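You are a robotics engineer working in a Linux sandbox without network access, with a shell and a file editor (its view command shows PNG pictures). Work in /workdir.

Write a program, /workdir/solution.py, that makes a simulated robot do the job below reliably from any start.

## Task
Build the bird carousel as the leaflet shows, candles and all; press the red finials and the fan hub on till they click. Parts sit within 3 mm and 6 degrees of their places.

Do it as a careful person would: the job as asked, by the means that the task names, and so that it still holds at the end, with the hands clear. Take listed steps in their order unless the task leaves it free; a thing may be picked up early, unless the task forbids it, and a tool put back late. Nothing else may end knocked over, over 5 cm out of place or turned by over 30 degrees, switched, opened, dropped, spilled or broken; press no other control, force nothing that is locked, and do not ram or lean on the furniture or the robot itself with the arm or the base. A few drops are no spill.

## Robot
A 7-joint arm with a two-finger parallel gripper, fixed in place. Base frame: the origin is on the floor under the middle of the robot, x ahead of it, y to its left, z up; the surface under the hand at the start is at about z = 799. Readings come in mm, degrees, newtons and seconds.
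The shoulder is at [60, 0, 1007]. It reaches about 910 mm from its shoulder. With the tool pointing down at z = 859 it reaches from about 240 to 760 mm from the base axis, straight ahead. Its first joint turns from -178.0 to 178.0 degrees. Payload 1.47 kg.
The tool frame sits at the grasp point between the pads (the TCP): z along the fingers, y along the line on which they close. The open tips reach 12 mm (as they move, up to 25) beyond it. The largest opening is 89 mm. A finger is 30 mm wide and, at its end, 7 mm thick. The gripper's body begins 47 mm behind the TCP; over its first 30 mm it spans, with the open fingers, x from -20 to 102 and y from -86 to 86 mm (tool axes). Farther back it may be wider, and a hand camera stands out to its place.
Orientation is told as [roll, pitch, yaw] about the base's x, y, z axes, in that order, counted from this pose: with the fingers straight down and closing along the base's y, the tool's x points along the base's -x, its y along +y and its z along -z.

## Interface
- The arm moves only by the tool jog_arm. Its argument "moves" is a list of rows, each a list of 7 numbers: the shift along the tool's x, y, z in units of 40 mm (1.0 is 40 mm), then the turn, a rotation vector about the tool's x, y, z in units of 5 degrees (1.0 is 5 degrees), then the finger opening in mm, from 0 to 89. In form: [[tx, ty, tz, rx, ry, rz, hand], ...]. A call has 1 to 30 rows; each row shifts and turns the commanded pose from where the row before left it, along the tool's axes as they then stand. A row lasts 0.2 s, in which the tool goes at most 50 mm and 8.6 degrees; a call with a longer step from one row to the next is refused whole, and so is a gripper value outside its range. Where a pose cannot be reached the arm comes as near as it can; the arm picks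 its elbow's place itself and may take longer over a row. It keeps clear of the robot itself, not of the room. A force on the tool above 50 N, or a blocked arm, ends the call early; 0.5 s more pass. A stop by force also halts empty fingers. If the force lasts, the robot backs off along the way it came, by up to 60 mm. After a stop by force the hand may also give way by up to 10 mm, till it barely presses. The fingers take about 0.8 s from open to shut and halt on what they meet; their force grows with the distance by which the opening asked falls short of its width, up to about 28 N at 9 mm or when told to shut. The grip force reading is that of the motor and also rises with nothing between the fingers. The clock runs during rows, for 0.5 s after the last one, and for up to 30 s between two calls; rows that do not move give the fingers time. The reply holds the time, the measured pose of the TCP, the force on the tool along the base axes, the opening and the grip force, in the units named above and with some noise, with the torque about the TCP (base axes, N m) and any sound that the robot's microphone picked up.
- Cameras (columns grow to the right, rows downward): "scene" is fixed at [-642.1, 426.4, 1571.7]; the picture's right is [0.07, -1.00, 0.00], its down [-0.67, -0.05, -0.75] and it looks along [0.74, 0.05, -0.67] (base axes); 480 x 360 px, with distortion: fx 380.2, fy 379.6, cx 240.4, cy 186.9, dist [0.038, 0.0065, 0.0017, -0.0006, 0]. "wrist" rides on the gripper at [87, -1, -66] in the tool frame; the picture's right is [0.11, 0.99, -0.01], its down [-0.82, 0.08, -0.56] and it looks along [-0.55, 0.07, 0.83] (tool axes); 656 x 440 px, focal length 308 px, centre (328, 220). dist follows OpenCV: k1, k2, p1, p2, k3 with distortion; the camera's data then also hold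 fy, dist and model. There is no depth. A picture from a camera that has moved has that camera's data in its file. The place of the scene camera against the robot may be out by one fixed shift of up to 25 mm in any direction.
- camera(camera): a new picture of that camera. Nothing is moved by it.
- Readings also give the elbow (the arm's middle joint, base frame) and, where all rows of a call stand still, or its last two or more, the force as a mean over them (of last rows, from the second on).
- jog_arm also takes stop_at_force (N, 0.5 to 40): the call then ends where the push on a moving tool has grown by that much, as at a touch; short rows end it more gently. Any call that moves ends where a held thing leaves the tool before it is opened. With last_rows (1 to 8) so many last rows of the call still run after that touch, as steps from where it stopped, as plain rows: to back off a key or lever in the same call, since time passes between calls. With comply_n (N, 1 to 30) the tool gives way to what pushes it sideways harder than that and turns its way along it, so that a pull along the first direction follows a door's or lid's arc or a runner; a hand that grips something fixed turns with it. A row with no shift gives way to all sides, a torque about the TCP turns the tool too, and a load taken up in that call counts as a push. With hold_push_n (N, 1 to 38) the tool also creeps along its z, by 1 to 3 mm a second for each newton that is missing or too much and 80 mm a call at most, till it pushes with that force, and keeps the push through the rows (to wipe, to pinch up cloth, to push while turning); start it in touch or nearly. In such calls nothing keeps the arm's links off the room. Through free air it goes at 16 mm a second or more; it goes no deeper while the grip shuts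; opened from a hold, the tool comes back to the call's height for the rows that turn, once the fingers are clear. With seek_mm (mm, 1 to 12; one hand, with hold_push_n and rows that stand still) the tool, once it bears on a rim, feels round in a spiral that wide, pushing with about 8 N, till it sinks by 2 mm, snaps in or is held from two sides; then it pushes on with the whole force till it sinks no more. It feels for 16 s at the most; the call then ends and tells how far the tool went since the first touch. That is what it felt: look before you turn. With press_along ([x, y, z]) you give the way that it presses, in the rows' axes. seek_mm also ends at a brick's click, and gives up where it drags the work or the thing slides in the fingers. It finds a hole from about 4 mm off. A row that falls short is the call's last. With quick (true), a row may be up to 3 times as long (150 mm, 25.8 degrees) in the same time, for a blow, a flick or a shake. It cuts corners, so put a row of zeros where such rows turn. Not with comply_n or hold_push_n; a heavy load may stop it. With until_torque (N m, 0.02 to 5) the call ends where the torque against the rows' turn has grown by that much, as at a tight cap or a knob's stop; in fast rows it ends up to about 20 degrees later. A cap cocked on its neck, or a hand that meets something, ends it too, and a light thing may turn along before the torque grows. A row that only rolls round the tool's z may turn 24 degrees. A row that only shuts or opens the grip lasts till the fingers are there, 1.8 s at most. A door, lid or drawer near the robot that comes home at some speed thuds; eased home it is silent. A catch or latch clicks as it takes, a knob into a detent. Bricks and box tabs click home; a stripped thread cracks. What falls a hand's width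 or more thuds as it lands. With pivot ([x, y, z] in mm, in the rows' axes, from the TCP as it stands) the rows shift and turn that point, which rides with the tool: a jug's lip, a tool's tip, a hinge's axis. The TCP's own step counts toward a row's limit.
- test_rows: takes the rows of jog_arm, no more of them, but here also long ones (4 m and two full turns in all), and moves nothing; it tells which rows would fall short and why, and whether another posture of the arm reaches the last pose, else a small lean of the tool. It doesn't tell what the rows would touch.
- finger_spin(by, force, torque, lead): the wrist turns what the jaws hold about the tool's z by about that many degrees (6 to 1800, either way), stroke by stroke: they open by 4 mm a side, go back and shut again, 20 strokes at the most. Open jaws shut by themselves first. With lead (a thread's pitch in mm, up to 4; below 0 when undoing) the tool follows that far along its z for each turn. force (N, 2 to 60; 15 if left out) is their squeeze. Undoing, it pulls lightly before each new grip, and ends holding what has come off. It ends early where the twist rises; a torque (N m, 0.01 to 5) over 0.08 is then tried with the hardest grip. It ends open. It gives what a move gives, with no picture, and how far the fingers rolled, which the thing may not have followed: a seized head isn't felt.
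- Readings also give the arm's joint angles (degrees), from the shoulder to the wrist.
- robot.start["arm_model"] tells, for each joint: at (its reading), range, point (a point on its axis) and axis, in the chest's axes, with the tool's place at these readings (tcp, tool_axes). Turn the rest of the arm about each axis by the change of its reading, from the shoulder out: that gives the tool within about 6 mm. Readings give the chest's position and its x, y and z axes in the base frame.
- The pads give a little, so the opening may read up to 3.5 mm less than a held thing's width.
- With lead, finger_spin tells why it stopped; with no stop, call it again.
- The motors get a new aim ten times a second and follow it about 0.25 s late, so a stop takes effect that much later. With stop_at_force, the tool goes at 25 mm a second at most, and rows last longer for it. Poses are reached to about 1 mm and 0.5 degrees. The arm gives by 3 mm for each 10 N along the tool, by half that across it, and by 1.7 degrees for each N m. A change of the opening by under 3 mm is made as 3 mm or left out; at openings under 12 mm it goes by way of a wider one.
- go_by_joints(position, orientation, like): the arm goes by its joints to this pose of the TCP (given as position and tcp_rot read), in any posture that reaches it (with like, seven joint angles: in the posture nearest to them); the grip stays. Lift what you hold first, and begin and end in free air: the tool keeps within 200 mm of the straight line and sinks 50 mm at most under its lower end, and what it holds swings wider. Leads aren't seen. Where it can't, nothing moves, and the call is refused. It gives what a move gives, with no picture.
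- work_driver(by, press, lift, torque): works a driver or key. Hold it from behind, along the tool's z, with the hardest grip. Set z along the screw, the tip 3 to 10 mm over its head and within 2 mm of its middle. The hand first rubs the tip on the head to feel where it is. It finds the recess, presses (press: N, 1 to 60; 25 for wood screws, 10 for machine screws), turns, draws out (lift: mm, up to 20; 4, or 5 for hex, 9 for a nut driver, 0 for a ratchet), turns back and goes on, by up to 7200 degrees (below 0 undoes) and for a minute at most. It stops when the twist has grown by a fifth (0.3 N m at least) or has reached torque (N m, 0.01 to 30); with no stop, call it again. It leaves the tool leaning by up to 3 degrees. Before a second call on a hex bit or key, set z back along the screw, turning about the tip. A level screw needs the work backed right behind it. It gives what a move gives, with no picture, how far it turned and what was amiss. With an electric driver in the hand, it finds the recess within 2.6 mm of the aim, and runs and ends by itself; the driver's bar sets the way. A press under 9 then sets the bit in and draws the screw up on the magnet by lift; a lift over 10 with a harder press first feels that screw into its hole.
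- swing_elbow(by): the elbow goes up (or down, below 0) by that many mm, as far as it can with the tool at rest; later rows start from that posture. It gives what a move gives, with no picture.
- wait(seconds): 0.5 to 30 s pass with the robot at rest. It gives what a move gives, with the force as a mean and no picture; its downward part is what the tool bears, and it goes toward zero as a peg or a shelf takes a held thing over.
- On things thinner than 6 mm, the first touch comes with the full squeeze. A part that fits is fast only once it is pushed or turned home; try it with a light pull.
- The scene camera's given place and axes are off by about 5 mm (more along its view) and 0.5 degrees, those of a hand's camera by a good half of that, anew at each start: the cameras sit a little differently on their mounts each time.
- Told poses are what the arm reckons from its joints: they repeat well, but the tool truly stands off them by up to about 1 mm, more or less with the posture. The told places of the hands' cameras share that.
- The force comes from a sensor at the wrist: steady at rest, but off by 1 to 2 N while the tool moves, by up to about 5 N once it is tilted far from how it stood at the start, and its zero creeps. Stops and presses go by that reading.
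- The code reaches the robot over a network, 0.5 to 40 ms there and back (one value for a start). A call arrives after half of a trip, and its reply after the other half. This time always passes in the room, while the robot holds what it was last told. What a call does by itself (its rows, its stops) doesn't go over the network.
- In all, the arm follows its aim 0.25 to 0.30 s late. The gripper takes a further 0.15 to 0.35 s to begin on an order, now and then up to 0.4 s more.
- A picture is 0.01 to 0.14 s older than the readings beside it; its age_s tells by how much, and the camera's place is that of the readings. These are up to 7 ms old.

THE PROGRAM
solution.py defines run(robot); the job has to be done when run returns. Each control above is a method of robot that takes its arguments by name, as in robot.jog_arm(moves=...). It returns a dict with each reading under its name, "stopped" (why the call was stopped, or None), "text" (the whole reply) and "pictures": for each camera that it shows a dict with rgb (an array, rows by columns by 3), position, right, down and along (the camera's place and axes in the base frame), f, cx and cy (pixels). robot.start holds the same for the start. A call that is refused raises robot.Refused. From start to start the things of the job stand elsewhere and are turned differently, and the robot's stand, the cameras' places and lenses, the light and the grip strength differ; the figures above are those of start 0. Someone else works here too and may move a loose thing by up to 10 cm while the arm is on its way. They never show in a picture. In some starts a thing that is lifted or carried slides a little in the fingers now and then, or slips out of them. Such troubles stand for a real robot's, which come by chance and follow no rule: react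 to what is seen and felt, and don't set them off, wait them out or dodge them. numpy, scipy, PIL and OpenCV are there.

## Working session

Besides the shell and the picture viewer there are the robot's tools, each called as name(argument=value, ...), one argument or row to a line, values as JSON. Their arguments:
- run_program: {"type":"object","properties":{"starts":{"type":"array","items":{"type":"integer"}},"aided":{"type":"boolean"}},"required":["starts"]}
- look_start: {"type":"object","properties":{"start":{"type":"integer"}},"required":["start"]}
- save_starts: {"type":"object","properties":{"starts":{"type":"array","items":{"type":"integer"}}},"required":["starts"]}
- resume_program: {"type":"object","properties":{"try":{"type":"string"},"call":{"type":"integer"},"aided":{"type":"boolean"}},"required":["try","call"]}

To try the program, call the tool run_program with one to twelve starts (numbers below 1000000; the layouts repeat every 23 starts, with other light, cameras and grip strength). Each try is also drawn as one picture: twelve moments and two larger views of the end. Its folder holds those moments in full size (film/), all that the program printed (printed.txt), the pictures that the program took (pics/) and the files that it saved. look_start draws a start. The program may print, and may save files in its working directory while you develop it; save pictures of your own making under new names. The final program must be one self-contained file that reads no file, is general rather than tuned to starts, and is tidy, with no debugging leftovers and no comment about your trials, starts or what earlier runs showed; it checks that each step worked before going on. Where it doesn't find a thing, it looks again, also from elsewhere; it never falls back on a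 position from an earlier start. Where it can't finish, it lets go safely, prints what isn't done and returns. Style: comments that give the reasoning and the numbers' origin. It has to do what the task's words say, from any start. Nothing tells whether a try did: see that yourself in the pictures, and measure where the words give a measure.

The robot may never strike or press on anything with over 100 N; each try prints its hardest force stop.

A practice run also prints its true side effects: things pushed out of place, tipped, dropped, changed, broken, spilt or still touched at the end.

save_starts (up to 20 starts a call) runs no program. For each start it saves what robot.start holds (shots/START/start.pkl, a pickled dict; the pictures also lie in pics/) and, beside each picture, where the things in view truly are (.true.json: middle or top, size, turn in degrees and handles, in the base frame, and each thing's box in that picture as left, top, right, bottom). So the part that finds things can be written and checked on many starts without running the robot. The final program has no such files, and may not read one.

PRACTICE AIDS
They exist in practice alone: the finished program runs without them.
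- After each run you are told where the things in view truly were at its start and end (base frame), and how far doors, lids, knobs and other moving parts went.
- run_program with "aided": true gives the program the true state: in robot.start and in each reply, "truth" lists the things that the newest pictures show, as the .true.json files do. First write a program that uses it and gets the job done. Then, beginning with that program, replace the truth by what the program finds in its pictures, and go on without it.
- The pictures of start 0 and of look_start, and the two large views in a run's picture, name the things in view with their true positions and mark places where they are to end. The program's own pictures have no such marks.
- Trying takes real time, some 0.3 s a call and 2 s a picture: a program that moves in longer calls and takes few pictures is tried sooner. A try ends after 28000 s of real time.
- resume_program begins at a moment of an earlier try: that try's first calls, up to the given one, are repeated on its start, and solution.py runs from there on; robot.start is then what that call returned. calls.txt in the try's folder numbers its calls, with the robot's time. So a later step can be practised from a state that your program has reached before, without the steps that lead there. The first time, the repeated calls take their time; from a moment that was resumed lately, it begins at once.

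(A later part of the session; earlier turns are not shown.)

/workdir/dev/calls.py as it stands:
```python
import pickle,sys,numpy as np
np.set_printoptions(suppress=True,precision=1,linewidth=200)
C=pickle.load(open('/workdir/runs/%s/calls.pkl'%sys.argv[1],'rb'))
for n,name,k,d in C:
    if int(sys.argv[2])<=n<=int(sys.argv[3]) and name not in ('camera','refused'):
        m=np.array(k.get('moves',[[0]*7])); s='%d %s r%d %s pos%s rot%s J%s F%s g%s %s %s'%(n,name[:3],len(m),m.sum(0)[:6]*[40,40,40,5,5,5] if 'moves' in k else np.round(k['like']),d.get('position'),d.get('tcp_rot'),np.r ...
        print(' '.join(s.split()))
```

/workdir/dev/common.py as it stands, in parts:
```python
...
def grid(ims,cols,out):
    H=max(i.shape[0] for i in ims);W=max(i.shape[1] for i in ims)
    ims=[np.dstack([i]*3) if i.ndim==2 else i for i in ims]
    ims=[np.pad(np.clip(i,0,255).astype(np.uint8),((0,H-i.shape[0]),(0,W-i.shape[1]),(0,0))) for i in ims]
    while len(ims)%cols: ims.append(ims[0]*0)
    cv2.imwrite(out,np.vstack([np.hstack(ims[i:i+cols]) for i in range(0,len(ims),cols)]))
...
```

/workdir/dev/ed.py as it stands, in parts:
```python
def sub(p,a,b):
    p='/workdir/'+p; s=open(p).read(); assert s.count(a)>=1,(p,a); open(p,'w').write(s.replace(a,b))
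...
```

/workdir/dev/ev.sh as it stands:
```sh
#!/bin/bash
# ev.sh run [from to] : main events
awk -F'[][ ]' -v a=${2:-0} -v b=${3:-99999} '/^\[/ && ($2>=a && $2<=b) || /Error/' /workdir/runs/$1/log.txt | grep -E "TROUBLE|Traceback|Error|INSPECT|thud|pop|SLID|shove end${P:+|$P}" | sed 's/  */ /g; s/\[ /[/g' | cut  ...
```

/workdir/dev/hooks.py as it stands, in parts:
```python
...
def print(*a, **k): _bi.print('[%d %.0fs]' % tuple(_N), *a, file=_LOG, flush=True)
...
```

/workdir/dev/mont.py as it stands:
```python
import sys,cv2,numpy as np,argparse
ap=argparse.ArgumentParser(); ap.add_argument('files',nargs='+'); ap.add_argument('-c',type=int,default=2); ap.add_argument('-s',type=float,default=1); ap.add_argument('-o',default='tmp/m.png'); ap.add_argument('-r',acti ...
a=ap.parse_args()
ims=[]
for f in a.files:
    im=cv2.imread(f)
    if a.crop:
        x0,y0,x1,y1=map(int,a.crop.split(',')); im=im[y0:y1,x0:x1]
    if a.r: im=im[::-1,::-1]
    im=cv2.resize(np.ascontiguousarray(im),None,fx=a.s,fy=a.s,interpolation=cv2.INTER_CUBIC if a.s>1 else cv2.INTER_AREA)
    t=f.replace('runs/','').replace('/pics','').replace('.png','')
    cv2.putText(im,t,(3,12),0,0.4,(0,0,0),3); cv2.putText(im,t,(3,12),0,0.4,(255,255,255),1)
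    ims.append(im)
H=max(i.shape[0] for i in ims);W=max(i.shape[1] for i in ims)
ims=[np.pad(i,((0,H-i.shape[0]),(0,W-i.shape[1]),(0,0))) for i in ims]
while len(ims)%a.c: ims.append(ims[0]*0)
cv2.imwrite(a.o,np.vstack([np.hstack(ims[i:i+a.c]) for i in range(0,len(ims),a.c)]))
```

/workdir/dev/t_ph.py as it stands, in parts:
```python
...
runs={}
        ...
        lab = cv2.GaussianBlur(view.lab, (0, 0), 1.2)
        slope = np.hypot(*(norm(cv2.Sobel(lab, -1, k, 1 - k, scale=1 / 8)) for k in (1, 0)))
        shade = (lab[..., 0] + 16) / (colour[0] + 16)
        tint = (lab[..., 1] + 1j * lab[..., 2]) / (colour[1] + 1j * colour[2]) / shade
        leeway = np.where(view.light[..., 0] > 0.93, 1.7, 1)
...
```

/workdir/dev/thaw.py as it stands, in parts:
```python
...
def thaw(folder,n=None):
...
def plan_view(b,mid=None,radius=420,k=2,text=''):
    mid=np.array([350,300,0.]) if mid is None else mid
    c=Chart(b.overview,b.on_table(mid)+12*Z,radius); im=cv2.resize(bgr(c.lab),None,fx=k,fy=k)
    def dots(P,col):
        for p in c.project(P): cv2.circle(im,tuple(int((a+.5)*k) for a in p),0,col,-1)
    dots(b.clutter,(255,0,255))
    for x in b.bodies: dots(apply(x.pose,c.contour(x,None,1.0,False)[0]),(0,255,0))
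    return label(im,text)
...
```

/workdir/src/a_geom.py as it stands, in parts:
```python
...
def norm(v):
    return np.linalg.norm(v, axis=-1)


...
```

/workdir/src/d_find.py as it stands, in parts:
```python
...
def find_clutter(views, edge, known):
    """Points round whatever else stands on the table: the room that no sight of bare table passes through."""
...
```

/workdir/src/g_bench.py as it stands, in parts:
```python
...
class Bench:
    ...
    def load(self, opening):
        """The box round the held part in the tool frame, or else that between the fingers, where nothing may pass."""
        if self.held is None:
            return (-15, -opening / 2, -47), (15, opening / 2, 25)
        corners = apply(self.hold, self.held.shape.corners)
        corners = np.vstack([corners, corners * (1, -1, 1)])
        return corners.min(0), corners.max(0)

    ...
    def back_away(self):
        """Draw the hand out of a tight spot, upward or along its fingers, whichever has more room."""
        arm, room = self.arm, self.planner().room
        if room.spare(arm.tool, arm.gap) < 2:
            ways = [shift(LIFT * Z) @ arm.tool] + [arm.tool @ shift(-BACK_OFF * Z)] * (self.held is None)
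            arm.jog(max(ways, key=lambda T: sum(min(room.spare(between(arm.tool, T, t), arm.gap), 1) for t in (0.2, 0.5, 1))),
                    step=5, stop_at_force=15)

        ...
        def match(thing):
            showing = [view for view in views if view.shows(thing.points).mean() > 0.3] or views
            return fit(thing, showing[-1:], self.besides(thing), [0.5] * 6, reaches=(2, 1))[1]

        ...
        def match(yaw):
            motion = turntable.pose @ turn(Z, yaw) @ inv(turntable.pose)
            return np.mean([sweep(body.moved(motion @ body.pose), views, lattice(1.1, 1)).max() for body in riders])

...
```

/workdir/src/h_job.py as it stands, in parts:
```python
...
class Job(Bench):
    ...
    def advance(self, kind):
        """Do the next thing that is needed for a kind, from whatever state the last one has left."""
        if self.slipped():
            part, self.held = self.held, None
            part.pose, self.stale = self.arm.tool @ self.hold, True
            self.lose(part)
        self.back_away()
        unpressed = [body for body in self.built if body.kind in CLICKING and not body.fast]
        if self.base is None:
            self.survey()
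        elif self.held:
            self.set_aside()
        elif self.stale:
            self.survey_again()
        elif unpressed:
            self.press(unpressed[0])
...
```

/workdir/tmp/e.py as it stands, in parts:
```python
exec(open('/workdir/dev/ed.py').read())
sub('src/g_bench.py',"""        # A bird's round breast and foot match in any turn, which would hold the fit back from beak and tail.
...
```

```bash
cd /workdir && grep -n "bare_table" src/*.py; cat dev/ed.py; python - <<'E'
exec(open('dev/ed.py').read())
sub('d_find','''    slope = np.hypot(*(norm(cv2.Sobel(lab, -1, k, 1 - k, scale=1 / 8)) for k in (1, 0)))
    smooth = cv2.erode(np.uint8((unlike < np.where(shade > 1.03, 1.8, 1)) & (shade > 0.5) & (slope < 1.8)), np.ones((3, 3)))
''','''    alike = (unlike < np.where(shade > 1.03, 1.8, 1)) & (shade > 0.5)
    # The grain shows more strongly in bright light and through a sharp lens, and so do real edges.
    slope = np.hypot(*(norm(cv2.Sobel(lab, -1, k, 1 - k, scale=1 / 8)) for k in (1, 0)))
    grain = np.median(np.append(slope[alike], 0.7))
    smooth = cv2.erode(np.uint8(alike & (slope < 2.8 * grain)), np.ones((3, 3)))
''')
E
cat dev/common.py | head -20; python dev/t_ph.py | cut -d' ' -f1,2,9- | sed 's/.*bare/bare/' | paste - - -
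```

```text
src/d_find.py:214:def bare_table(view, colour):
src/d_find.py:242:        votes.append(np.where(bare_table(view, colour), -3.2, cv2.erode(telling, np.ones((17, 17))))
def sub(p,a,b):
    p='/workdir/'+p; s=open(p).read(); assert s.count(a)>=1,(p,a); open(p,'w').write(s.replace(a,b))
def cut(p,a,b,new):
    p='/workdir/'+p; s=open(p).read(); i=s.index(a); j=s.index(b,i) if b else len(s); open(p,'w').write(s[:i]+new+s[j:])
import os
os.environ.setdefault('OMP_NUM_THREADS','1'); os.environ.setdefault('OPENBLAS_NUM_THREADS','1')
import sys,json,pickle,glob,time
for _f in sorted(glob.glob('/workdir/src/*.py')): exec(compile(open(_f).read(),_f,'exec'))
np.set_printoptions(suppress=True,precision=2,linewidth=160)
R0=np.diag([-1.,1,-1])
def toolpose(r): return pose(Rotation.from_euler('xyz',r['tcp_rot'],degrees=True).as_matrix()@R0,r['position'])
def grid(ims,cols,out):
    H=max(i.shape[0] for i in ims);W=max(i.shape[1] for i in ims)
    ims=[np.dstack([i]*3) if i.ndim==2 else i for i in ims]
    ims=[np.pad(np.clip(i,0,255).astype(np.uint8),((0,H-i.shape[0]),(0,W-i.shape[1]),(0,0))) for i in ims]
    while len(ims)%cols: ims.append(ims[0]*0)
    cv2.imwrite(out,np.vstack([np.hstack(ims[i:i+cols]) for i in range(0,len(ims),cols)]))
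def bgr(lab): return np.clip(cv2.cvtColor(lab.astype(np.float32),cv2.COLOR_Lab2BGR)*255,0,255).astype(np.uint8)
def label(im,t,at=(3,14)):
    cv2.putText(im,t,at,0,0.45,(0,0,0),3); cv2.putText(im,t,at,0,0.45,(255,255,255),1); return im
def overlay(view,bodies,others=(),size=400,text='',pad=12):
    U=[view.project(apply(b.pose,view.contour(b,[o for o in others if o is not b])[0])) for b in bodies]
    uv=np.vstack(U)
    if len(uv)<2: uv=np.array([[0,0],[656,440.]])
bare 0.78 near>60: 88 >100: 0	bare 0.62 near>60: 66 >100: 0	bare 0.78 near>60: 103 >100: 0
bare 0.65 near>60: 20 >100: 0	bare 0.67 near>60: 99 >100: 0	bare 0.62 near>60: 111 >100: 1
bare 0.66 near>60: 68 >100: 0	bare 0.61 near>60: 328 >100: 47	bare 0.73 near>60: 46 >100: 0
bare 0.75 near>60: 188 >100: 20	bare 0.72 near>60: 65 >100: 0	bare 0.53 near>60: 53 >100: 4
bare 0.73 near>60: 23 >100: 0	bare 0.72 near>60: 59 >100: 0	bare 0.62 near>60: 67 >100: 0
bare 0.66 near>60: 11 >100: 0	bare 0.78 near>60: 7 >100: 0	bare 0.72 near>60: 0 >100: 0
bare 0.52 near>60: 182 >100: 13	bare 0.71 near>60: 12 >100: 0	bare 0.67 near>60: 31 >100: 0
bare 0.63 near>60: 94 >100: 0	bare 0.70 near>60: 204 >100: 0	bare 0.71 near>60: 47 >100: 0
bare 0.66 near>60: 0 >100: 0	bare 0.70 near>60: 82 >100: 0	bare 0.76 near>60: 39 >100: 0
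bare 0.69 near>60: 23 >100: 0	bare 0.66 near>60: 41 >100: 0	bare 0.63 near>60: 113 >100: 0
bare 0.68 near>60: 101 >100: 0	bare 0.71 near>60: 31 >100: 0	bare 0.46 near>60: 1670 >100: 514
bare 0.69 near>60: 75 >100: 0	bare 0.64 near>60: 41 >100: 0	Traceback (most recent call last):
  File "<stdin>", line 2, in <module>
  File "<string>", line 2, in sub
FileNotFoundError: [Errno 2] No such file or directory: '/workdir/d_find'
```

```bash
cd /workdir && python - <<'E'
exec(open('dev/ed.py').read())
sub('src/d_find.py','''    slope = np.hypot(*(norm(cv2.Sobel(lab, -1, k, 1 - k, scale=1 / 8)) for k in (1, 0)))
    smooth = cv2.erode(np.uint8((unlike < np.where(shade > 1.03, 1.8, 1)) & (shade > 0.5) & (slope < 1.8)), np.ones((3, 3)))
''','''    alike = (unlike < np.where(shade > 1.03, 1.8, 1)) & (shade > 0.5)
    # The grain shows more strongly in bright light and through a sharp lens, and so do real edges.
    slope = np.hypot(*(norm(cv2.Sobel(lab, -1, k, 1 - k, scale=1 / 8)) for k in (1, 0)))
    grain = np.median(np.append(slope[alike], 0.7))
    smooth = cv2.erode(np.uint8(alike & (slope < 2.8 * grain)), np.ones((3, 3)))
''')
E
python dev/t_ph.py | sed 's/ .*bare/ bare/' | paste - - -
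```

```text
0 bare 0.81 near>60: 83 >100: 0	1 bare 0.71 near>60: 50 >100: 0	2 bare 0.74 near>60: 110 >100: 0
3 bare 0.69 near>60: 2 >100: 0	4 bare 0.68 near>60: 75 >100: 0	5 bare 0.66 near>60: 73 >100: 0
6 bare 0.72 near>60: 17 >100: 0	7 bare 0.76 near>60: 49 >100: 0	8 bare 0.72 near>60: 46 >100: 0
9 bare 0.72 near>60: 186 >100: 20	10 bare 0.74 near>60: 52 >100: 0	11 bare 0.64 near>60: 0 >100: 0
12 bare 0.78 near>60: 18 >100: 0	13 bare 0.77 near>60: 56 >100: 0	14 bare 0.65 near>60: 60 >100: 0
15 bare 0.72 near>60: 6 >100: 0	16 bare 0.81 near>60: 7 >100: 0	17 bare 0.74 near>60: 0 >100: 0
18 bare 0.73 near>60: 28 >100: 0	19 bare 0.78 near>60: 0 >100: 0	20 bare 0.72 near>60: 26 >100: 0
21 bare 0.75 near>60: 60 >100: 0	22 bare 0.76 near>60: 146 >100: 0	24 bare 0.77 near>60: 36 >100: 0
26 bare 0.72 near>60: 0 >100: 0	27 bare 0.75 near>60: 59 >100: 0	29 bare 0.78 near>60: 27 >100: 0
35 bare 0.78 near>60: 18 >100: 0	46 bare 0.77 near>60: 32 >100: 0	50 bare 0.70 near>60: 89 >100: 0
55 bare 0.73 near>60: 73 >100: 0	56 bare 0.69 near>60: 27 >100: 0	58 bare 0.75 near>60: 28 >100: 0
60 bare 0.75 near>60: 47 >100: 0	69 bare 0.72 near>60: 29 >100: 0	
```

```bash
cd /workdir && cat > dev/t_ph2.py <<'E'
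exec(open('/workdir/dev/t_ph.py').read())
ims=[]
for s in map(int,sys.argv[1:]):
    b=thaw(runs[s]); b.clutter=find_clutter(b.overview,b.edge,b.bodies); b.clutter=b.clutter[b.clutter[:,2]>b.table+12]
    ims.append(plan_view(b,np.array([330,330,0.]),430,1.25,str(s)))
grid(ims,3,'/workdir/tmp/m.png')
E
python dev/t_ph2.py 58 18 7 1 46 60
```

```text
(no output)
```

View /workdir/tmp/m.png

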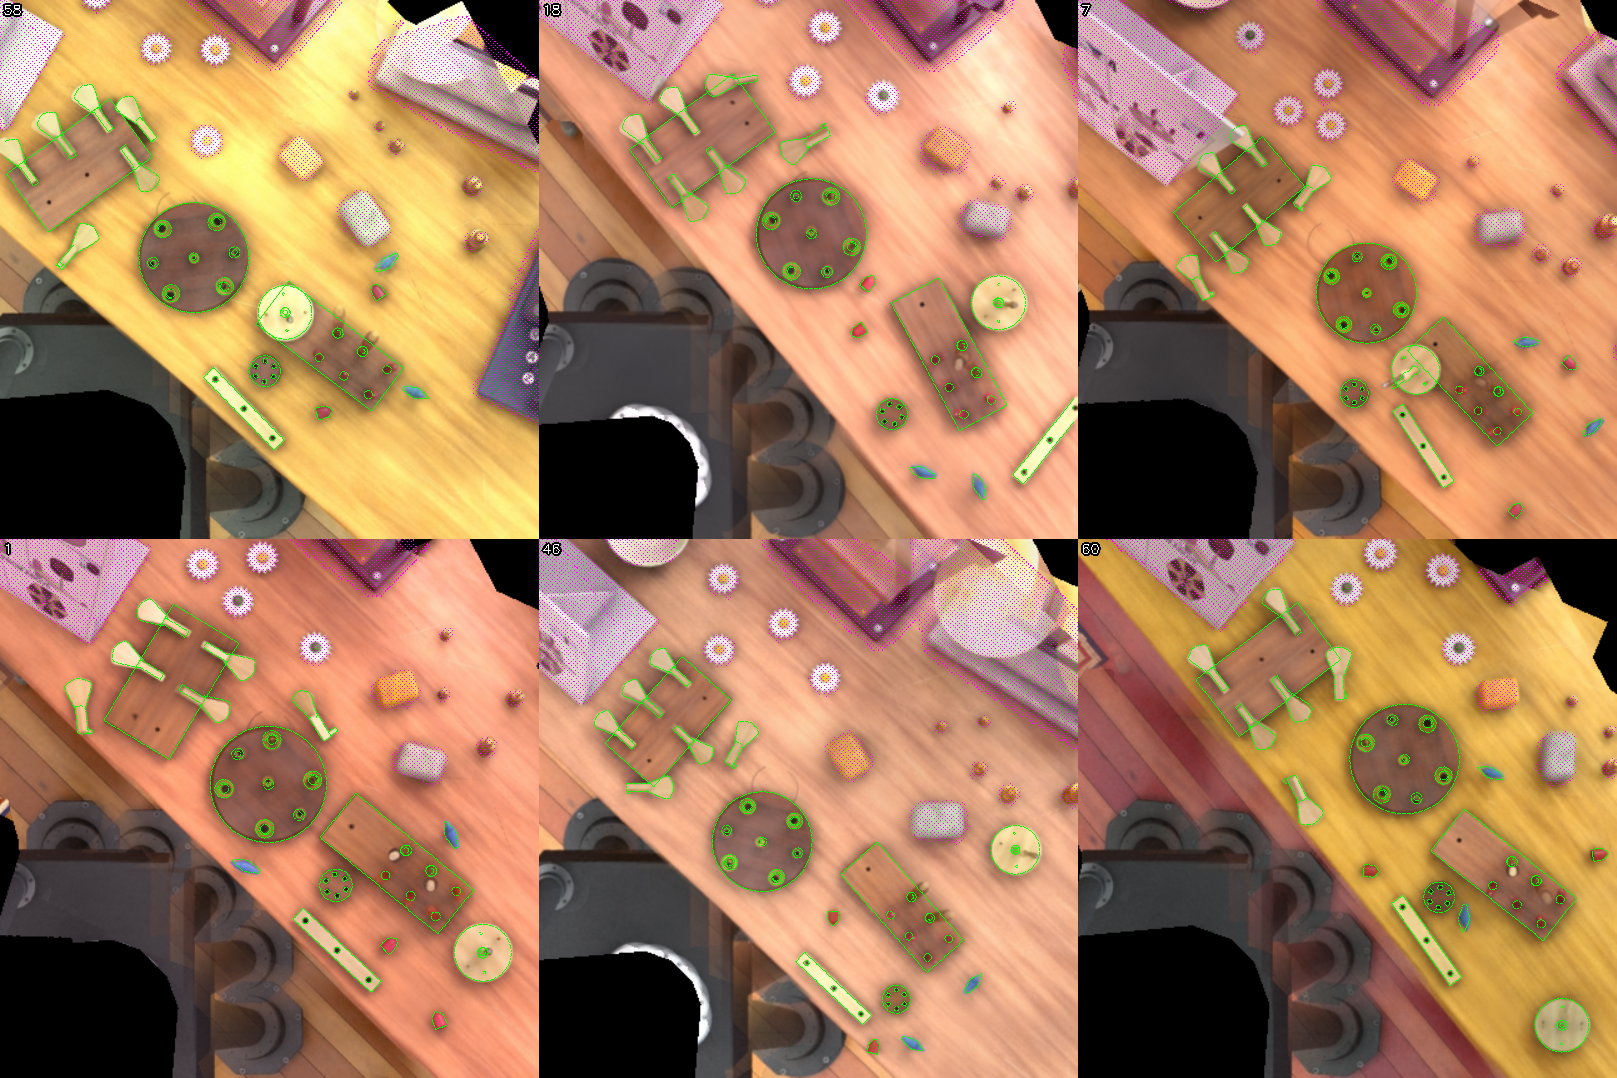

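```bash
cd /workdir && python - <<'E'
exec(open('dev/ed.py').read())
sub('src/h_job.py','''        self.back_away()
        unpressed''','''        self.stale |= self.idle % 7 == 6        # going round in circles may come from a wrong idea of the table
        self.back_away()
        unpressed''')
E
for s in 50 55 56 60 69; do echo == $s; dev/ev.sh 046_start$s; done; sed 's/  */ /g; s/\[ /[/g' runs/046_start56/log.txt | grep -E "lower vane|seated vane|took vane|seated hub" | cut -c1-120
```

```text
== 50
[162 273s] INSPECT []
[212 343s] INSPECT []
[333 532s] INSPECT []
[659 1022s] INSPECT []
[775 1259s] held vane m 0.68 gap 10.9 foot [0.16 -1.03 -0.76] r [3.45 -0.58 -0.04] SLID
[811 1301s] INSPECT []
[963 1536s] INSPECT []
[1037 1642s] INSPECT []
== 55
[173 315s] held bird m 0.72 gap 16.3 foot [0.27 -0.81 -0.3 ] r [6.32 -0.34 8.33] SLID
[213 366s] INSPECT []
[290 511s] INSPECT []
[408 696s] INSPECT []
[420 717s] TEXT go_by_joints heard: thud | stopped: the held thing left the tool; the commanded pose is now the measured one
[420 717s] TROUBLE the held thing left the tool; the commanded pose is now the measured one
[491 801s] held pillar m 0.72 gap 15.1 foot [0.1 -0.09 3.64] r [-0. 2.3 -0.02] SLID
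[518 836s] INSPECT []
[551 891s] TROUBLE the hand met something on its way to a bridge
[558 897s] TROUBLE a bridge is not where it was
[605 990s] shove end [-11.65 22.29 -0.4 ] [-0.5 -0.5 -1.2]
[693 1100s] INSPECT []
[887 1431s] TROUBLE the arm fell short of a pose
[973 1545s] INSPECT []
[997 1584s] held vane m 0.58 gap 10.0 foot [-1.75 11.87 1.84] r [-37.37 -3.04 -1.05] SLID
[1043 1671s] held vane m 0.76 gap 13.3 foot [2.28 -1.33 -3.19] r [14.61 -7.23 16.52] SLID
[1057 1691s] held vane m 0.78 gap 12.8 foot [-1.36 0.21 2.44] r [-1.5 -1.17 -1.55] SLID
[1089 1728s] INSPECT []
[1262 1963s] INSPECT []
== 56
[166 268s] INSPECT []
[246 409s] INSPECT []
[363 590s] INSPECT []
[705 1094s] INSPECT []
[730 1126s] held vane m 0.64 gap 12.9 foot [1.14 -1.4 -2.42] r [13.56 -6.03 14.75] SLID
[767 1182s] TROUBLE there is no clear way for the arm
[801 1220s] held vane m 0.76 gap 9.6 foot [0.26 10.43 1.45] r [-29.91 -3.21 16.39] SLID
[890 1394s] held vane m 0.37 gap 11.7 foot [-1.41 14.44 0.22] r [-30.46 -1.89 -30.91] SLID
[907 1418s] held vane m 0.44 gap 11.7 foot [-0.52 -5.44 -0.57] r [9.8 -1.66 10.79] SLID
[962 1478s] INSPECT []
[1079 1641s] INSPECT []
== 60
[162 272s] INSPECT []
[251 430s] INSPECT []
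[321 552s] TROUBLE there is no clear way for the arm
[381 645s] INSPECT []
[423 710s] INSPECT []
[779 1222s] INSPECT []
[968 1493s] INSPECT []
== 69
[157 236s] INSPECT []
[276 412s] INSPECT []
[293 438s] held pillar m 0.74 gap 14.5 foot [1.13 0.09 2.23] r [-0.11 0.41 -0.03] SLID
[514 774s] held vane m 0.72 gap 9.7 foot [-0.72 10.24 0.27] r [-29.56 -2.9 15.99] SLID
[521 785s] held vane m 0.81 gap 9.2 foot [1.96 0.26 0.84] r [-1.19 4.31 0.61] SLID
[555 834s] TROUBLE the hand met something on its way to a vane
[733 1082s] INSPECT []
[592 916s] seated hub [-0.91 0.01 -0.08] [0.01 -0.16 -1.16]
[614 950s] took vane gap 12.3 width 11.8 off [-0.34 0.12 1.31]
[660 1037s] took vane gap 12.3 width 11.8 off [-1.24 -0.15 -1.73]
[677 1062s] lower vane 0 [0. 0.] before [-0.12 -0.13 15.39] after [-0.45 -0.21 0.73] entry 12.8
[689 1078s] seated vane [0.38 0.28 1.04] [-0.81 3.41 -0.25]
[705 1094s] seated hub [-0.23 0.17 0.53] [0.12 -0.31 -0.72]
[705 1094s] seated vane [0.32 0.36 0.96] [-0.51 3.3 0.08]
[728 1124s] took vane gap 12.9 width 14.3 off [0.11 -0.24 -1.27]
[743 1146s] lower vane 0 [0. 0.] before [0.14 0.04 16.67] after [0.24 -0.16 1.07] entry 12.8
[753 1158s] seated vane [0.25 0.19 0.78] [-2.39 2.82 0.08]
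[799 1218s] took vane gap 9.6 width 14.4 off [0.52 0.47 -2.94]
[888 1392s] took vane gap 11.7 width 14.4 off [0.77 -0.98 -1.44]
[905 1417s] lower vane 0 [0. 0.] before [-0.1 0.36 15.65] after [0.41 -0.1 13.81] entry 12.8
[911 1423s] lower vane 1 [0. 0.] before [-0.2 0.76 15.79] after [0.2 0.76 12.79] entry 12.8
[916 1429s] lower vane 2 [1. 0.] before [1.66 -0.16 15.77] after [1.96 -0.36 12.67] entry 12.8
[920 1434s] lower vane 3 [0.5 0.87] before [0.76 0.84 15.97] after [1.06 0.84 12.37] entry 12.8
[924 1438s] lower vane 4 [-0.5 0.87] before [-0.59 1.03 14.96] after [0.91 0.83 12.16] entry 12.8
[929 1445s] lower vane 5 [-1. 0.] before [-0.82 0.02 15.72] after [-0.05 -0.19 5.92] entry 12.8
[946 1462s] seated vane [0.92 -0.06 0.29] [5.74 2.05 -0.74]
[962 1478s] seated hub [-0.04 0.53 0.34] [-0.07 -0.23 -0.29]
[962 1478s] seated vane [0.46 0.06 0.91] [-0.71 3.48 -0.09]
[962 1478s] seated vane [0.2 0.19 0.97] [-1.43 3.2 -0.1 ]
[962 1478s] seated vane [0.73 -0.41 0.18] [5.66 1.17 -0.5 ]
[983 1513s] took vane gap 9.6 width 9.3 off [-0.39 -0.04 -0.3 ]
[995 1532s] lower vane 0 [0. 0.] before [-0.03 0.26 15.46] after [0.07 0.56 0.46] entry 12.8
[1005 1543s] seated vane [0.43 0.29 0.3 ] [-0.71 3.1 -0.17]
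[1013 1557s] took vane gap 9.6 width 9.3 off [-0.59 -0.44 -0.11]
[1025 1574s] lower vane 0 [0. 0.] before [0.12 -0.23 15.96] after [0.22 0.27 0.86] entry 12.8
[1034 1584s] seated vane [0.38 -0.37 0.18] [0.49 2.65 -0.15]
[1042 1596s] took vane gap 9.6 width 9.3 off [-0.26 -0.36 0.55]
[1054 1615s] lower vane 0 [0. 0.] before [0.29 0.2 15.6 ] after [0.47 0.64 1.03] entry 12.8
[1063 1625s] seated vane [0.51 -0.16 0.44] [2.71 2.96 -0.63]
[1079 1641s] seated hub [0.03 0.13 0.48] [0.05 0.1 0.63]
[1079 1641s] seated vane [0.58 0.1 0.93] [0.62 3.34 -1.21]
[1079 1641s] seated vane [0.1 -0.19 1.01] [-1.67 3.17 -0.91]
[1079 1641s] seated vane [0.79 -1.06 0.72] [5.86 1.83 -1.09]
[1079 1641s] seated vane [0.3 0.28 0.43] [-0.39 2.9 -1.13]
[1079 1641s] seated vane [0.21 -0.72 0.49] [0.25 2.9 -0.98]
[1079 1641s] seated vane [0.49 -0.88 1.08] [1.12 3.34 -1.14]
```

```bash
cd /workdir && cat dev/tr.py; ls runs/046_start56 | grep -v snap
```

```text
# tr.py run word from to : true places of things whose name holds the word, whenever they change
import pickle,sys
last=None
for n,name,k,d in pickle.load(open('/workdir/runs/%s/calls.pkl'%sys.argv[1],'rb')):
    if int(sys.argv[3])<=n<=int(sys.argv[4]) and name=='camera' and 'truth' in d:
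        s=' | '.join('%s %s y%d t%d'%(t['name'].split()[-1][:4],[int(x) for x in t['centre']],t.get('yaw',0),t.get('tilt',0)) for t in d['truth'] if any(w in t['name'] for w in sys.argv[2].split(',')))
        if s and s!=last: print(n,s)
        last=s or last
calls.pkl
calls.txt
film
film.png
held.pkl
ims.pkl
log.txt
overview57.pkl
pics
printed.txt
solution.py
```

```bash
cd /workdir && python dev/tr.py 046_start56 vane,hub 925 1100 | cut -c1-260 | awk 'NR<=6 || NR%4==0'; python - <<'E'
import pickle
C=pickle.load(open('/workdir/runs/046_start56/calls.pkl','rb'))
for n,name,k,d in C[::-1]:
    if name=='camera':
        for t in d['truth']:
            if 'vane' in t['name'] or 'hub' in t['name']: print({k:v for k,v in t.items() if k not in('box','boxes')})
        break
E
python dev/calls.py 046_start56 926 938 | cut -c1-170
```

```text
939 vane [399, 384, 975] y43 t3 | vane [372, 298, 978] y-77 t8 | vane [215, 626, 826] y123 t0 | vane [324, 314, 975] y-137 t4 | vane [216, 497, 826] y-57 t0 | vane [660, 4, 811] y-23 t37
985 vane [399, 384, 975] y43 t3 | vane [372, 298, 978] y-77 t8 | vane [215, 626, 826] y123 t0 | vane [324, 314, 975] y-137 t4 | vane [216, 497, 826] y-57 t0 | vane [660, 4, 856] y-23 t35
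991 vane [399, 384, 975] y43 t3 | vane [372, 298, 978] y-77 t8 | vane [215, 626, 826] y123 t0 | vane [324, 314, 975] y-137 t4 | vane [216, 497, 826] y-57 t0 | vane [400, 421, 1082] y-17 t0
993 vane [399, 384, 975] y43 t3 | vane [372, 298, 978] y-77 t8 | vane [215, 626, 826] y123 t0 | vane [324, 314, 975] y-137 t4 | vane [216, 497, 826] y-57 t0 | vane [410, 334, 1023] y-17 t0
999 vane [399, 384, 975] y43 t3 | vane [372, 299, 978] y-77 t8 | vane [215, 626, 826] y123 t0 | vane [324, 314, 975] y-137 t4 | vane [216, 497, 826] y-57 t0 | vane [410, 334, 975] y-17 t3
1015 vane [399, 384, 975] y43 t3 | vane [372, 299, 978] y-77 t8 | vane [215, 626, 826] y123 t0 | vane [324, 314, 975] y-137 t4 | vane [215, 497, 871] y-57 t3 | vane [410, 334, 975] y-17 t3
1022 vane [399, 384, 975] y43 t3 | vane [372, 299, 978] y-77 t8 | vane [215, 626, 826] y123 t0 | vane [324, 314, 975] y-137 t4 | vane [313, 363, 1025] y162 t2 | vane [410, 334, 975] y-17 t3
1051 vane [399, 384, 975] y43 t3 | vane [372, 298, 978] y-77 t8 | vane [350, 398, 1023] y103 t1 | vane [324, 314, 975] y-137 t4 | vane [313, 364, 975] y163 t3 | vane [410, 334, 975] y-17 t3
{'name': 'fan vane', 'centre': [399.0, 384.0, 975.0], 'size': [79.0, 34.0, 29.0], 'yaw': 43.0, 'tilt': 3, 'foot_top_z': [958.0, 992.0]}
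{'name': 'fan vane', 'centre': [372.0, 299.0, 978.0], 'size': [79.0, 34.0, 29.0], 'yaw': -77.0, 'tilt': 8, 'foot_top_z': [958.0, 998.0]}
{'name': 'fan vane', 'centre': [350.0, 399.0, 975.0], 'size': [79.0, 34.0, 29.0], 'yaw': 103.0, 'tilt': 3, 'foot_top_z': [958.0, 992.0]}
{'name': 'fan vane', 'centre': [324.0, 314.0, 975.0], 'size': [79.0, 34.0, 29.0], 'yaw': -137.0, 'tilt': 4, 'foot_top_z': [957.0, 992.0]}
{'name': 'fan vane', 'centre': [313.0, 364.0, 975.0], 'size': [79.0, 34.0, 29.0], 'yaw': 163.0, 'tilt': 3, 'foot_top_z': [958.0, 992.0]}
{'name': 'fan vane', 'centre': [410.0, 334.0, 975.0], 'size': [79.0, 34.0, 29.0], 'yaw': -17.0, 'tilt': 3, 'foot_top_z': [958.0, 992.0]}
926 jog r2 [-0. -2. -0.1 0. -0.5 -0. ] pos[367.6, 306.2, 1009.9] rot[9.7, 48.4, -68.1] J[ 27. -18. -2. 140. 58. 58. -115.] F[-1.1, 0.2, 0.5] g11.7
927 jog r2 [-0.2 1. -0.1 -0. -0. 0. ] pos[368.7, 306.4, 1010.1] rot[9.7, 48.5, -68.1] J[ 27. -18. -2. 140. 58. 58. -115.] F[-1.1, 0.2, 0.6] g11.7
928 jog r2 [ 0. 0. 0. 0.4 -0.4 0.4] pos[368.8, 306.4, 1010.3] rot[8.8, 48.1, -68.8] J[ 27. -18. -2. 139. 57. 58. -114.] F[-1.0, 0.3, 0.6] g11.7
929 jog r14 [-11.8 -1.6 10.4 0. -0. -0. ] pos[369.6, 306.2, 1000.5] rot[8.7, 48.1, -68.9] J[ 27. -17. -2. 140. 58. 57. -115.] F[-1.1, 0.3, 0.9] g11.7 stopped in row 12: t
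930 jog r1 [-1.5 -0.2 1.3 -0. 0. 0. ] pos[368.6, 306.0, 1000.0] rot[9.0, 48.2, -68.7] J[ 27. -17. -2. 140. 58. 57. -116.] F[-1.0, 0.0, 3.6] g11.7
931 jog r1 [-1.6 0.8 1.3 0.2 -0.1 0.1] pos[370.2, 305.8, 999.1] rot[9.0, 48.3, -68.6] J[ 27. -17. -2. 140. 59. 57. -116.] F[-1.2, -0.1, 4.5] g11.7
932 jog r1 [-1.1 -0.7 1.7 0.1 -0.2 0.2] pos[370.6, 306.2, 998.3] rot[8.8, 47.9, -69.0] J[ 27. -17. -2. 140. 58. 57. -115.] F[-1.1, -1.1, 7.5] g11.7
933 jog r1 [-1.2 -1.2 1.5 0.2 0.2 -0. ] pos[369.9, 305.4, 998.0] rot[8.8, 48.0, -69.1] J[ 27. -17. -2. 140. 58. 57. -115.] F[-0.9, -2.2, 8.8] g11.7
934 jog r1 [-0.9 -0.3 2. 0.2 0.1 -0.1] pos[370.4, 305.6, 997.9] rot[8.7, 48.1, -68.9] J[ 27. -16. -2. 140. 58. 57. -116.] F[-0.9, -3.3, 12.5] g11.1
935 jog r1 [-0.9 -0.8 1.9 -0. 0. 0. ] pos[370.7, 305.9, 997.8] rot[8.8, 48.1, -68.8] J[ 27. -16. -2. 140. 58. 57. -116.] F[-0.9, -4.3, 15.4] g11.7
936 jog r4 [ 5.3 2. -7.8 -0.7 0. -0.1] pos[368.7, 306.2, 998.1] rot[8.7, 47.9, -68.9] J[ 27. -17. -2. 140. 58. 57. -115.] F[-0.6, -0.8, 1.9] g11.1
937 jog r3 [ 0. 0. 0. -0. -0. 0.] pos[368.5, 306.2, 998.2] rot[8.9, 48.2, -68.7] J[ 27. -17. -2. 140. 58. 57. -116.] F[-0.8, 0.6, 0.9] g20.1
938 jog r8 [ 0. 0. -65. -0. -0. 0.] pos[376.8, 257.8, 1041.0] rot[8.9, 48.2, -68.8] J[ 23. -22. -6. 138. 51. 67. -113.] F[-1.1, 0.4, 0.6] g20.1
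```

```bash
cd /workdir && cat dev/t_ims.py | head -20; cat dev/pic.sh; grep -n "vane" src/b_kit.py; grep -n "'hub'" -A4 src/b_kit.py | head -30
```

```text
exec(open('/workdir/dev/common.py').read())
ims=[]
for a in sys.argv[2:]:
    run,lo,hi=a.split(':')
    ims+=[cv2.imdecode(j,1) for n,k,j in pickle.load(open('/workdir/runs/%s/ims.pkl'%run,'rb')) if int(lo)<=n<=int(hi) and k in sys.argv[1]]
grid(ims[:15],5,'/workdir/tmp/m.png')
#!/bin/bash
# pic.sh run call... : montage of the wrist pictures taken at those (log) call numbers
cd /workdir; r=$1; shift
python3 dev/mont.py $(python3 - $r "$@" <<'P'
import pickle,sys,glob
C=[c[0] for c in pickle.load(open('runs/%s/calls.pkl'%sys.argv[1],'rb')) if c[1]=='camera']
F=sorted(glob.glob('runs/%s/pics/*wrist.png'%sys.argv[1]),key=lambda f:int(f.split('/')[-1].split('_')[0]))[-len(C):]
print(*[F[min(range(len(C)),key=lambda i:abs(C[i]-int(n)))] for n in sys.argv[2:]])
P
) -c ${C:-2} -r -s ${S:-1}
17:STEM = np.array([15.5, 0, 6.15])                # the middle of a vane's stem
18:BLADE = shift(6.2 * Z) @ turn(X, 30)            # a vane's blade is pitched
22:RACK_TOP, BOARD_TOP = 17.0, 19.0                # the boards that hold the candles and the vanes
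88:def vane_solids():
96:    """The width of a vane's stem between pads that are rolled against its sides."""
102:          'finial': finial_solids(), 'hub': hub_solids(), 'vane': vane_solids(),
102:          'finial': finial_solids(), 'hub': hub_solids(), 'vane': vane_solids(),
103-          'rack': [block((-112.5, -42, 0), (112.5, 42, RACK_TOP))],
104-          'board': [block((-100, -56, 0), (100, 56, BOARD_TOP))]}
105-
106-
```

```bash
cd /workdir; cat > dev/t_lean.py <<'E'
import re,glob,numpy as np,collections,pickle
D=collections.defaultdict(list)
for f in sorted(glob.glob('/workdir/runs/0[345]*_start*/log.txt')):
    r=f.split('/')[-2]
    if r[:3]<'036': continue
    for l in open(f):
        m=re.match(r'\[(\d+) .*seated (\w+) \[(.*?)\] \[(.*?)\]',l)
        if m:
            o=np.array(m[3].split(),float); v=np.array(m[4].split(),float)
            D[m[2]].append((np.hypot(*v[:2]),r,int(m[1]),v,o))
for k,L in D.items():
    a=np.array([x[0] for x in L]); print(k,len(a),np.percentile(a,[50,90,99,100]).round(1),[(x[1].replace('start',''),x[2],x[3][:2].round(1).tolist()) for x in L if x[0]>4.6][:24])
print('true tilts at the end')
for f in sorted(glob.glob('/workdir/runs/0[345]*_start*/calls.pkl')):
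    r=f.split('/')[-2]
    if r[:3]<'036': continue
    T=collections.defaultdict(int)
    C=[c for c in pickle.load(open(f,'rb')) if c[1]=='camera' and 'truth' in c[3]]
    for c in C[-4:]:
        for t in c[3]['truth']: T[t['name'].split()[-1]]=max(T[t['name'].split()[-1]],t.get('tilt',0))
    print(r.replace('start',''),{k:v for k,v in T.items() if v>3},end='; ')
E
python dev/t_lean.py
```

```text
turntable 182 [0.1 0.3 0.5 1.1] []
bird 368 [0.3 0.6 0.8 1.1] []
candle 524 [0.4 0.8 1.2 1.8] []
pillar 183 [0.1 0.2 0.6 0.9] []
bridge 79 [0.1 0.2 1.  3.1] []
finial 204 [0.  0.1 0.4 0.5] []
hub 74 [0.2 0.4 0.8 0.8] []
vane 346 [3.1 3.6 4.2 6.1] [('046_56', 946, [5.7, 2.0]), ('046_56', 962, [5.7, 1.2]), ('046_56', 1079, [5.9, 1.8])]
true tilts at the end
036_13 {}; 036_14 {'vane': 4}; 036_15 {'vane': 4}; 036_16 {'vane': 4}; 036_17 {}; 036_18 {}; 037_14 {'bird': 89, 'vane': 168}; 038_19 {}; 038_2 {}; 038_20 {'vane': 4}; 038_21 {'vane': 4}; 038_22 {}; 038_5 {}; 039_0 {'bird': 132, 'vane': 37}; 039_12 {}; 039_6 {'pillar': 90, 'vane': 79, 'candle': 37, 'finial': 90}; 039_7 {'bar': 180}; 039_8 {'bar': 180}; 039_9 {'turntable': 41, 'vane': 168}; 040_0 {'vane': 37, 'finial': 90}; 041_0 {'bird': 132, 'vane': 37}; 042_0 {'vane': 37}; 044_1 {'pillar': 178, 'vane': 79}; 044_10 {'vane': 4}; 044_11 {}; 044_3 {'vane': 90}; 044_4 {'vane': 168}; 044_9 {}; 045_24 {}; 045_26 {}; 045_27 {'vane': 168, 'hub': 180}; 045_29 {'vane': 4}; 045_35 {'vane': 168}; 045_46 {'pillar': 90, 'vane': 37, 'finial': 90}; 046_50 {}; 046_55 {'vane': 4}; 046_56 {'vane': 8}; 046_58 {'vane': 168}; 046_60 {}; 046_69 {}; 
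```

```bash
cd /workdir && grep -n "idle % 7" src/h_job.py; python dev/t_ims.py vane,held 046_start56:888:962
```

```text
406:        self.stale |= self.idle % 7 == 6        # going round in circles may come from a wrong idea of the table
```

View /workdir/tmp/m.png

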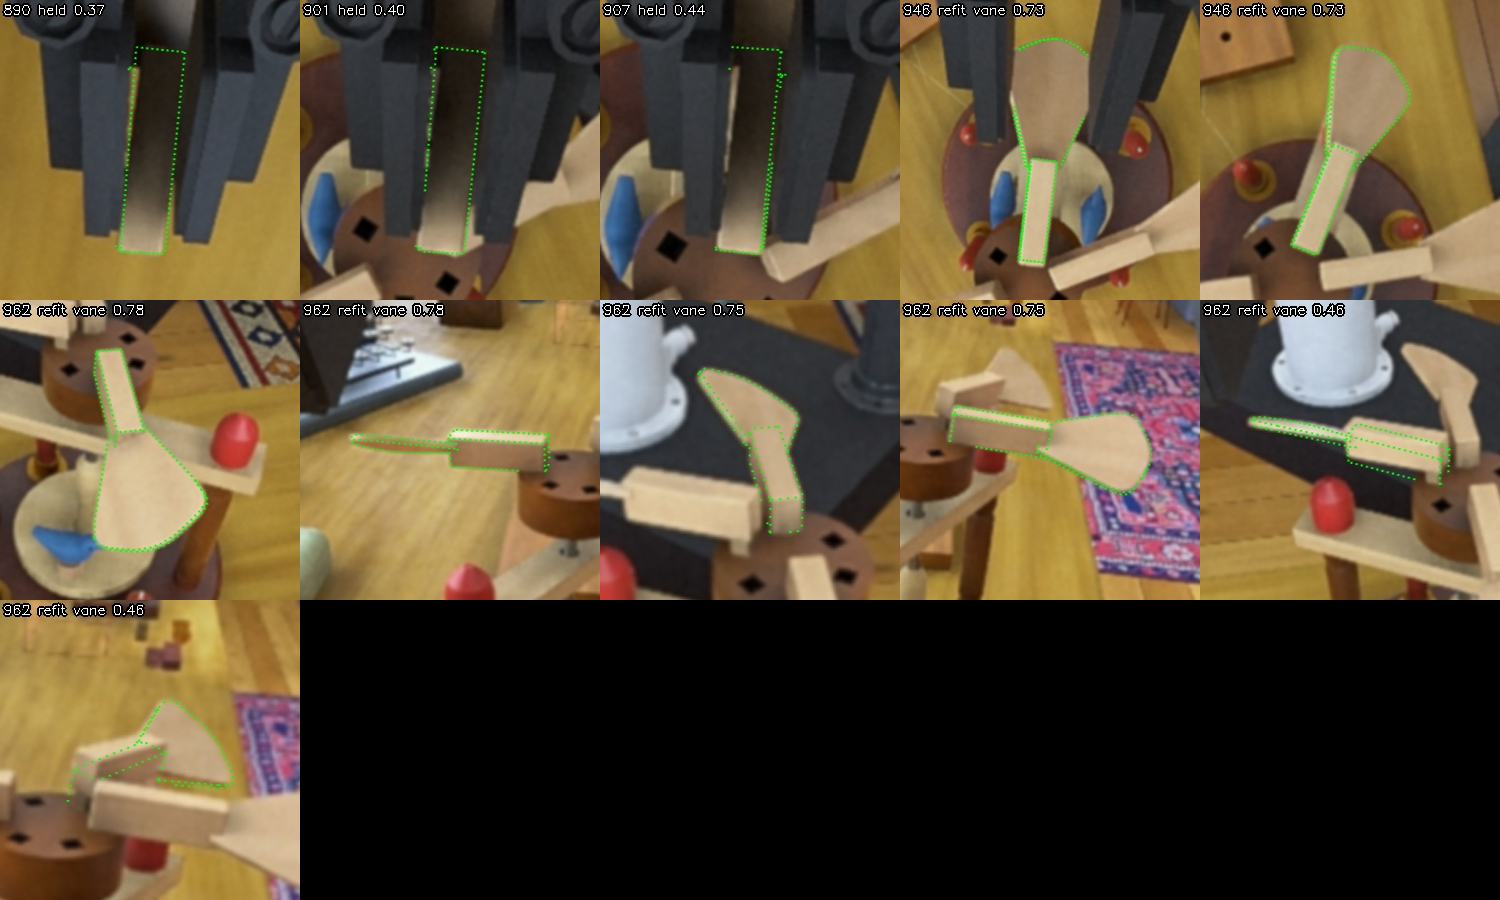

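```bash
cd /workdir && cat > dev/t_short.py <<'E'
import re,glob,numpy as np,collections
D=collections.defaultdict(list)
for f in sorted(glob.glob('/workdir/runs/0[345]*_start*/log.txt')):
    r=f.split('/')[-2]
    if r[:3]<'036': continue
    for l in open(f):
        m=re.match(r'\[(\d+) .*lower (\w+)',l)
        if m: kind=m[2]
        m=re.match(r'\[(\d+) .*\] short (\S+)',l)
        if m: D[kind].append((float(m[2]),r.replace('start',''),int(m[1])))
for k,L in D.items():
    a=np.array([x[0] for x in L]); a=a[np.isfinite(a)]; print(k,len(a),np.percentile(a,[0,50,90,99,100]).round(1),[(round(x[0],1),)+x[1:] for x in L if x[0]>1.7][:12])
E
python dev/t_short.py; grep -n "def fit" -A48 src/c_vision.py; grep -n "def push" -A26 src/e_arm.py
```

```text
turntable 34 [-0.4  0.6  1.3  1.8  1.8] [(1.7, '045_24', 77), (1.8, '045_29', 119)]
bird 70 [-0.8  0.2  0.8  1.6  1.7] [(1.7, '038_5', 149)]
candle 128 [-0.6  0.4  0.9  2.2  2.7] [(2.7, '036_14', 266), (2.4, '044_4', 375)]
pillar 63 [-0.9  0.1  0.8  4.5  9.4] [(9.4, '044_1', 637)]
bridge 30 [-0.3  0.3  1.5  3.4  4. ] [(1.8, '036_15', 515), (4.0, '044_1', 694)]
finial 59 [-2.3 -0.4  0.5  1.4  2.1] [(2.1, '044_1', 778)]
hub 27 [-6.2 -0.1  0.4  1.3  1.6] []
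vane 159 [-1.1  0.7  1.6  2.2  3.4] [(1.9, '036_14', 1332), (2.2, '036_15', 827), (2.3, '036_16', 603), (1.7, '036_16', 644), (1.8, '038_19', 734), (1.8, '038_2', 780), (1.9, '038_20', 659), (1.7, '038_21', 820), (2.0, '044_9', 1588), (1.9, '044_9', 1757), (3.4, '046_56', 936)]
199:def fit(body, views, others, slack, axes=None, reaches=(5, 3, 2, 1.3, 1, 1), start=None):
200-    """Pull the body's contour onto the edges. Returns the pose and the share of contour that matched.
201-
202-    `slack` tells how far the pose may be off (mm, degrees) along and about `axes`; by default these
203-    are the base's axes at the body's middle. The search narrows through `reaches` (pixels).
204-    """
205-    axes = shift(body.middle) if axes is None else axes
206-    stiffness = 1 / np.maximum(np.array(slack, float), 1e-3) ** 2
207-    T, match = body.pose if start is None else start, 0.0
208-    for reach in reaches:
209-        moved = inv(axes) @ T @ inv(body.pose) @ axes
210-        pivot = (axes @ moved)[:3, 3]
211-        rows, gaps, weights, possible = [], [], [], 8.0
212-        for view in views:
213-            points, outward, weight = view.contour(body.moved(T), others)
214-            if len(points) < 4:
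215-                continue
216-            world, pixels, normals = view.traces(T, points, outward)
217-            gap, clarity = view.edges_near(pixels, normals, reach)
218-            slope = view.slopes(world, pixels, normals)
219-            rows.append(np.c_[slope @ axes[:3, :3], np.radians(np.cross(world - pivot, slope)) @ axes[:3, :3]])
220-            gaps.append(gap)
221-            weights.append(weight * clarity)
222-            possible += weight.sum()
223-        if not rows:
224-            return T, 0.0
225-        J, gap, weight = np.vstack(rows), np.concatenate(gaps), np.concatenate(weights)
226-        so_far = np.r_[moved[:3, 3], np.degrees(rotvec(moved))]
227-        x = np.zeros(6)
228-        for _ in range(3):
229-            # Neighbouring points err alike, so each counts as if it were only good to `reach` pixels.
230-            w = weight / (1 + (2 * (gap - J @ x) / reach) ** 2) / reach ** 2
231-            x = np.linalg.solve(J.T @ (J * w[:, None]) + np.diag(stiffness), J.T @ (w * gap) - stiffness * so_far)
232-        here = pose(axes[:3, :3], pivot)
233-        T = here @ nudge(x) @ inv(here) @ T
234-        match = np.sum(weight * np.exp(-(gap - J @ x) ** 2)) / possible
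235-    return T, match
236-
237-
238-def calibrate(T, scale, views):
239-    """Fit the base's pose, the kit's scale and the camera's mounting error to views from all round it."""
240-    error = np.zeros(6)
241-    # The camera's told place is good to 3 mm and 0.3 degrees; the base lies flat.
242-    stiffness = 1 / np.array([20, 20, 20, 20, 0.1, 3, 3, 3, 0.3, 0.3, 0.3]) ** 2
243-    for reach in (8, 7, 6, 5, 4, 3, 3, 2, 2, 1.5, 1, 1, 1):
244-        base = Body('base', Shape(SOLIDS['base'], scale), T)
245-        rows, gaps, weights, possible = [], [], [], 0
246-        for view in views:
247-            view.correct(nudge(error))
159:    def push(self, force, done):
160-        """Push straight down till done() or till the force is reached, then ease off. Returns done().
161-
162-        The joints give like springs, which also swings the tool aside; each step takes that back.
163-        """
164-        start, idle = self.tool, self.force[2]
165-
166-        def straight():
167-            return shift((self.tool - start)[2, 3] * Z) @ start
168-
169-        for _ in range(10 + force // 2):
170-            if done() or self.force[2] - idle > force:
171-                break
172-            if self.jog(shift(-2 * Z) @ straight() @ inv(self.tool) @ self.aim):
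173-                break
174-            print('push', (self.tool - start)[:3, 3], self.force, self.clicks)  #DBG
175-        self.jog(straight(), step=3)
176-        return done()
177-
178-    def grip(self, opening):
179-        self.opening = float(np.clip(opening, 0, WIDE_OPEN))
180-        self.jog(rest=3)
```

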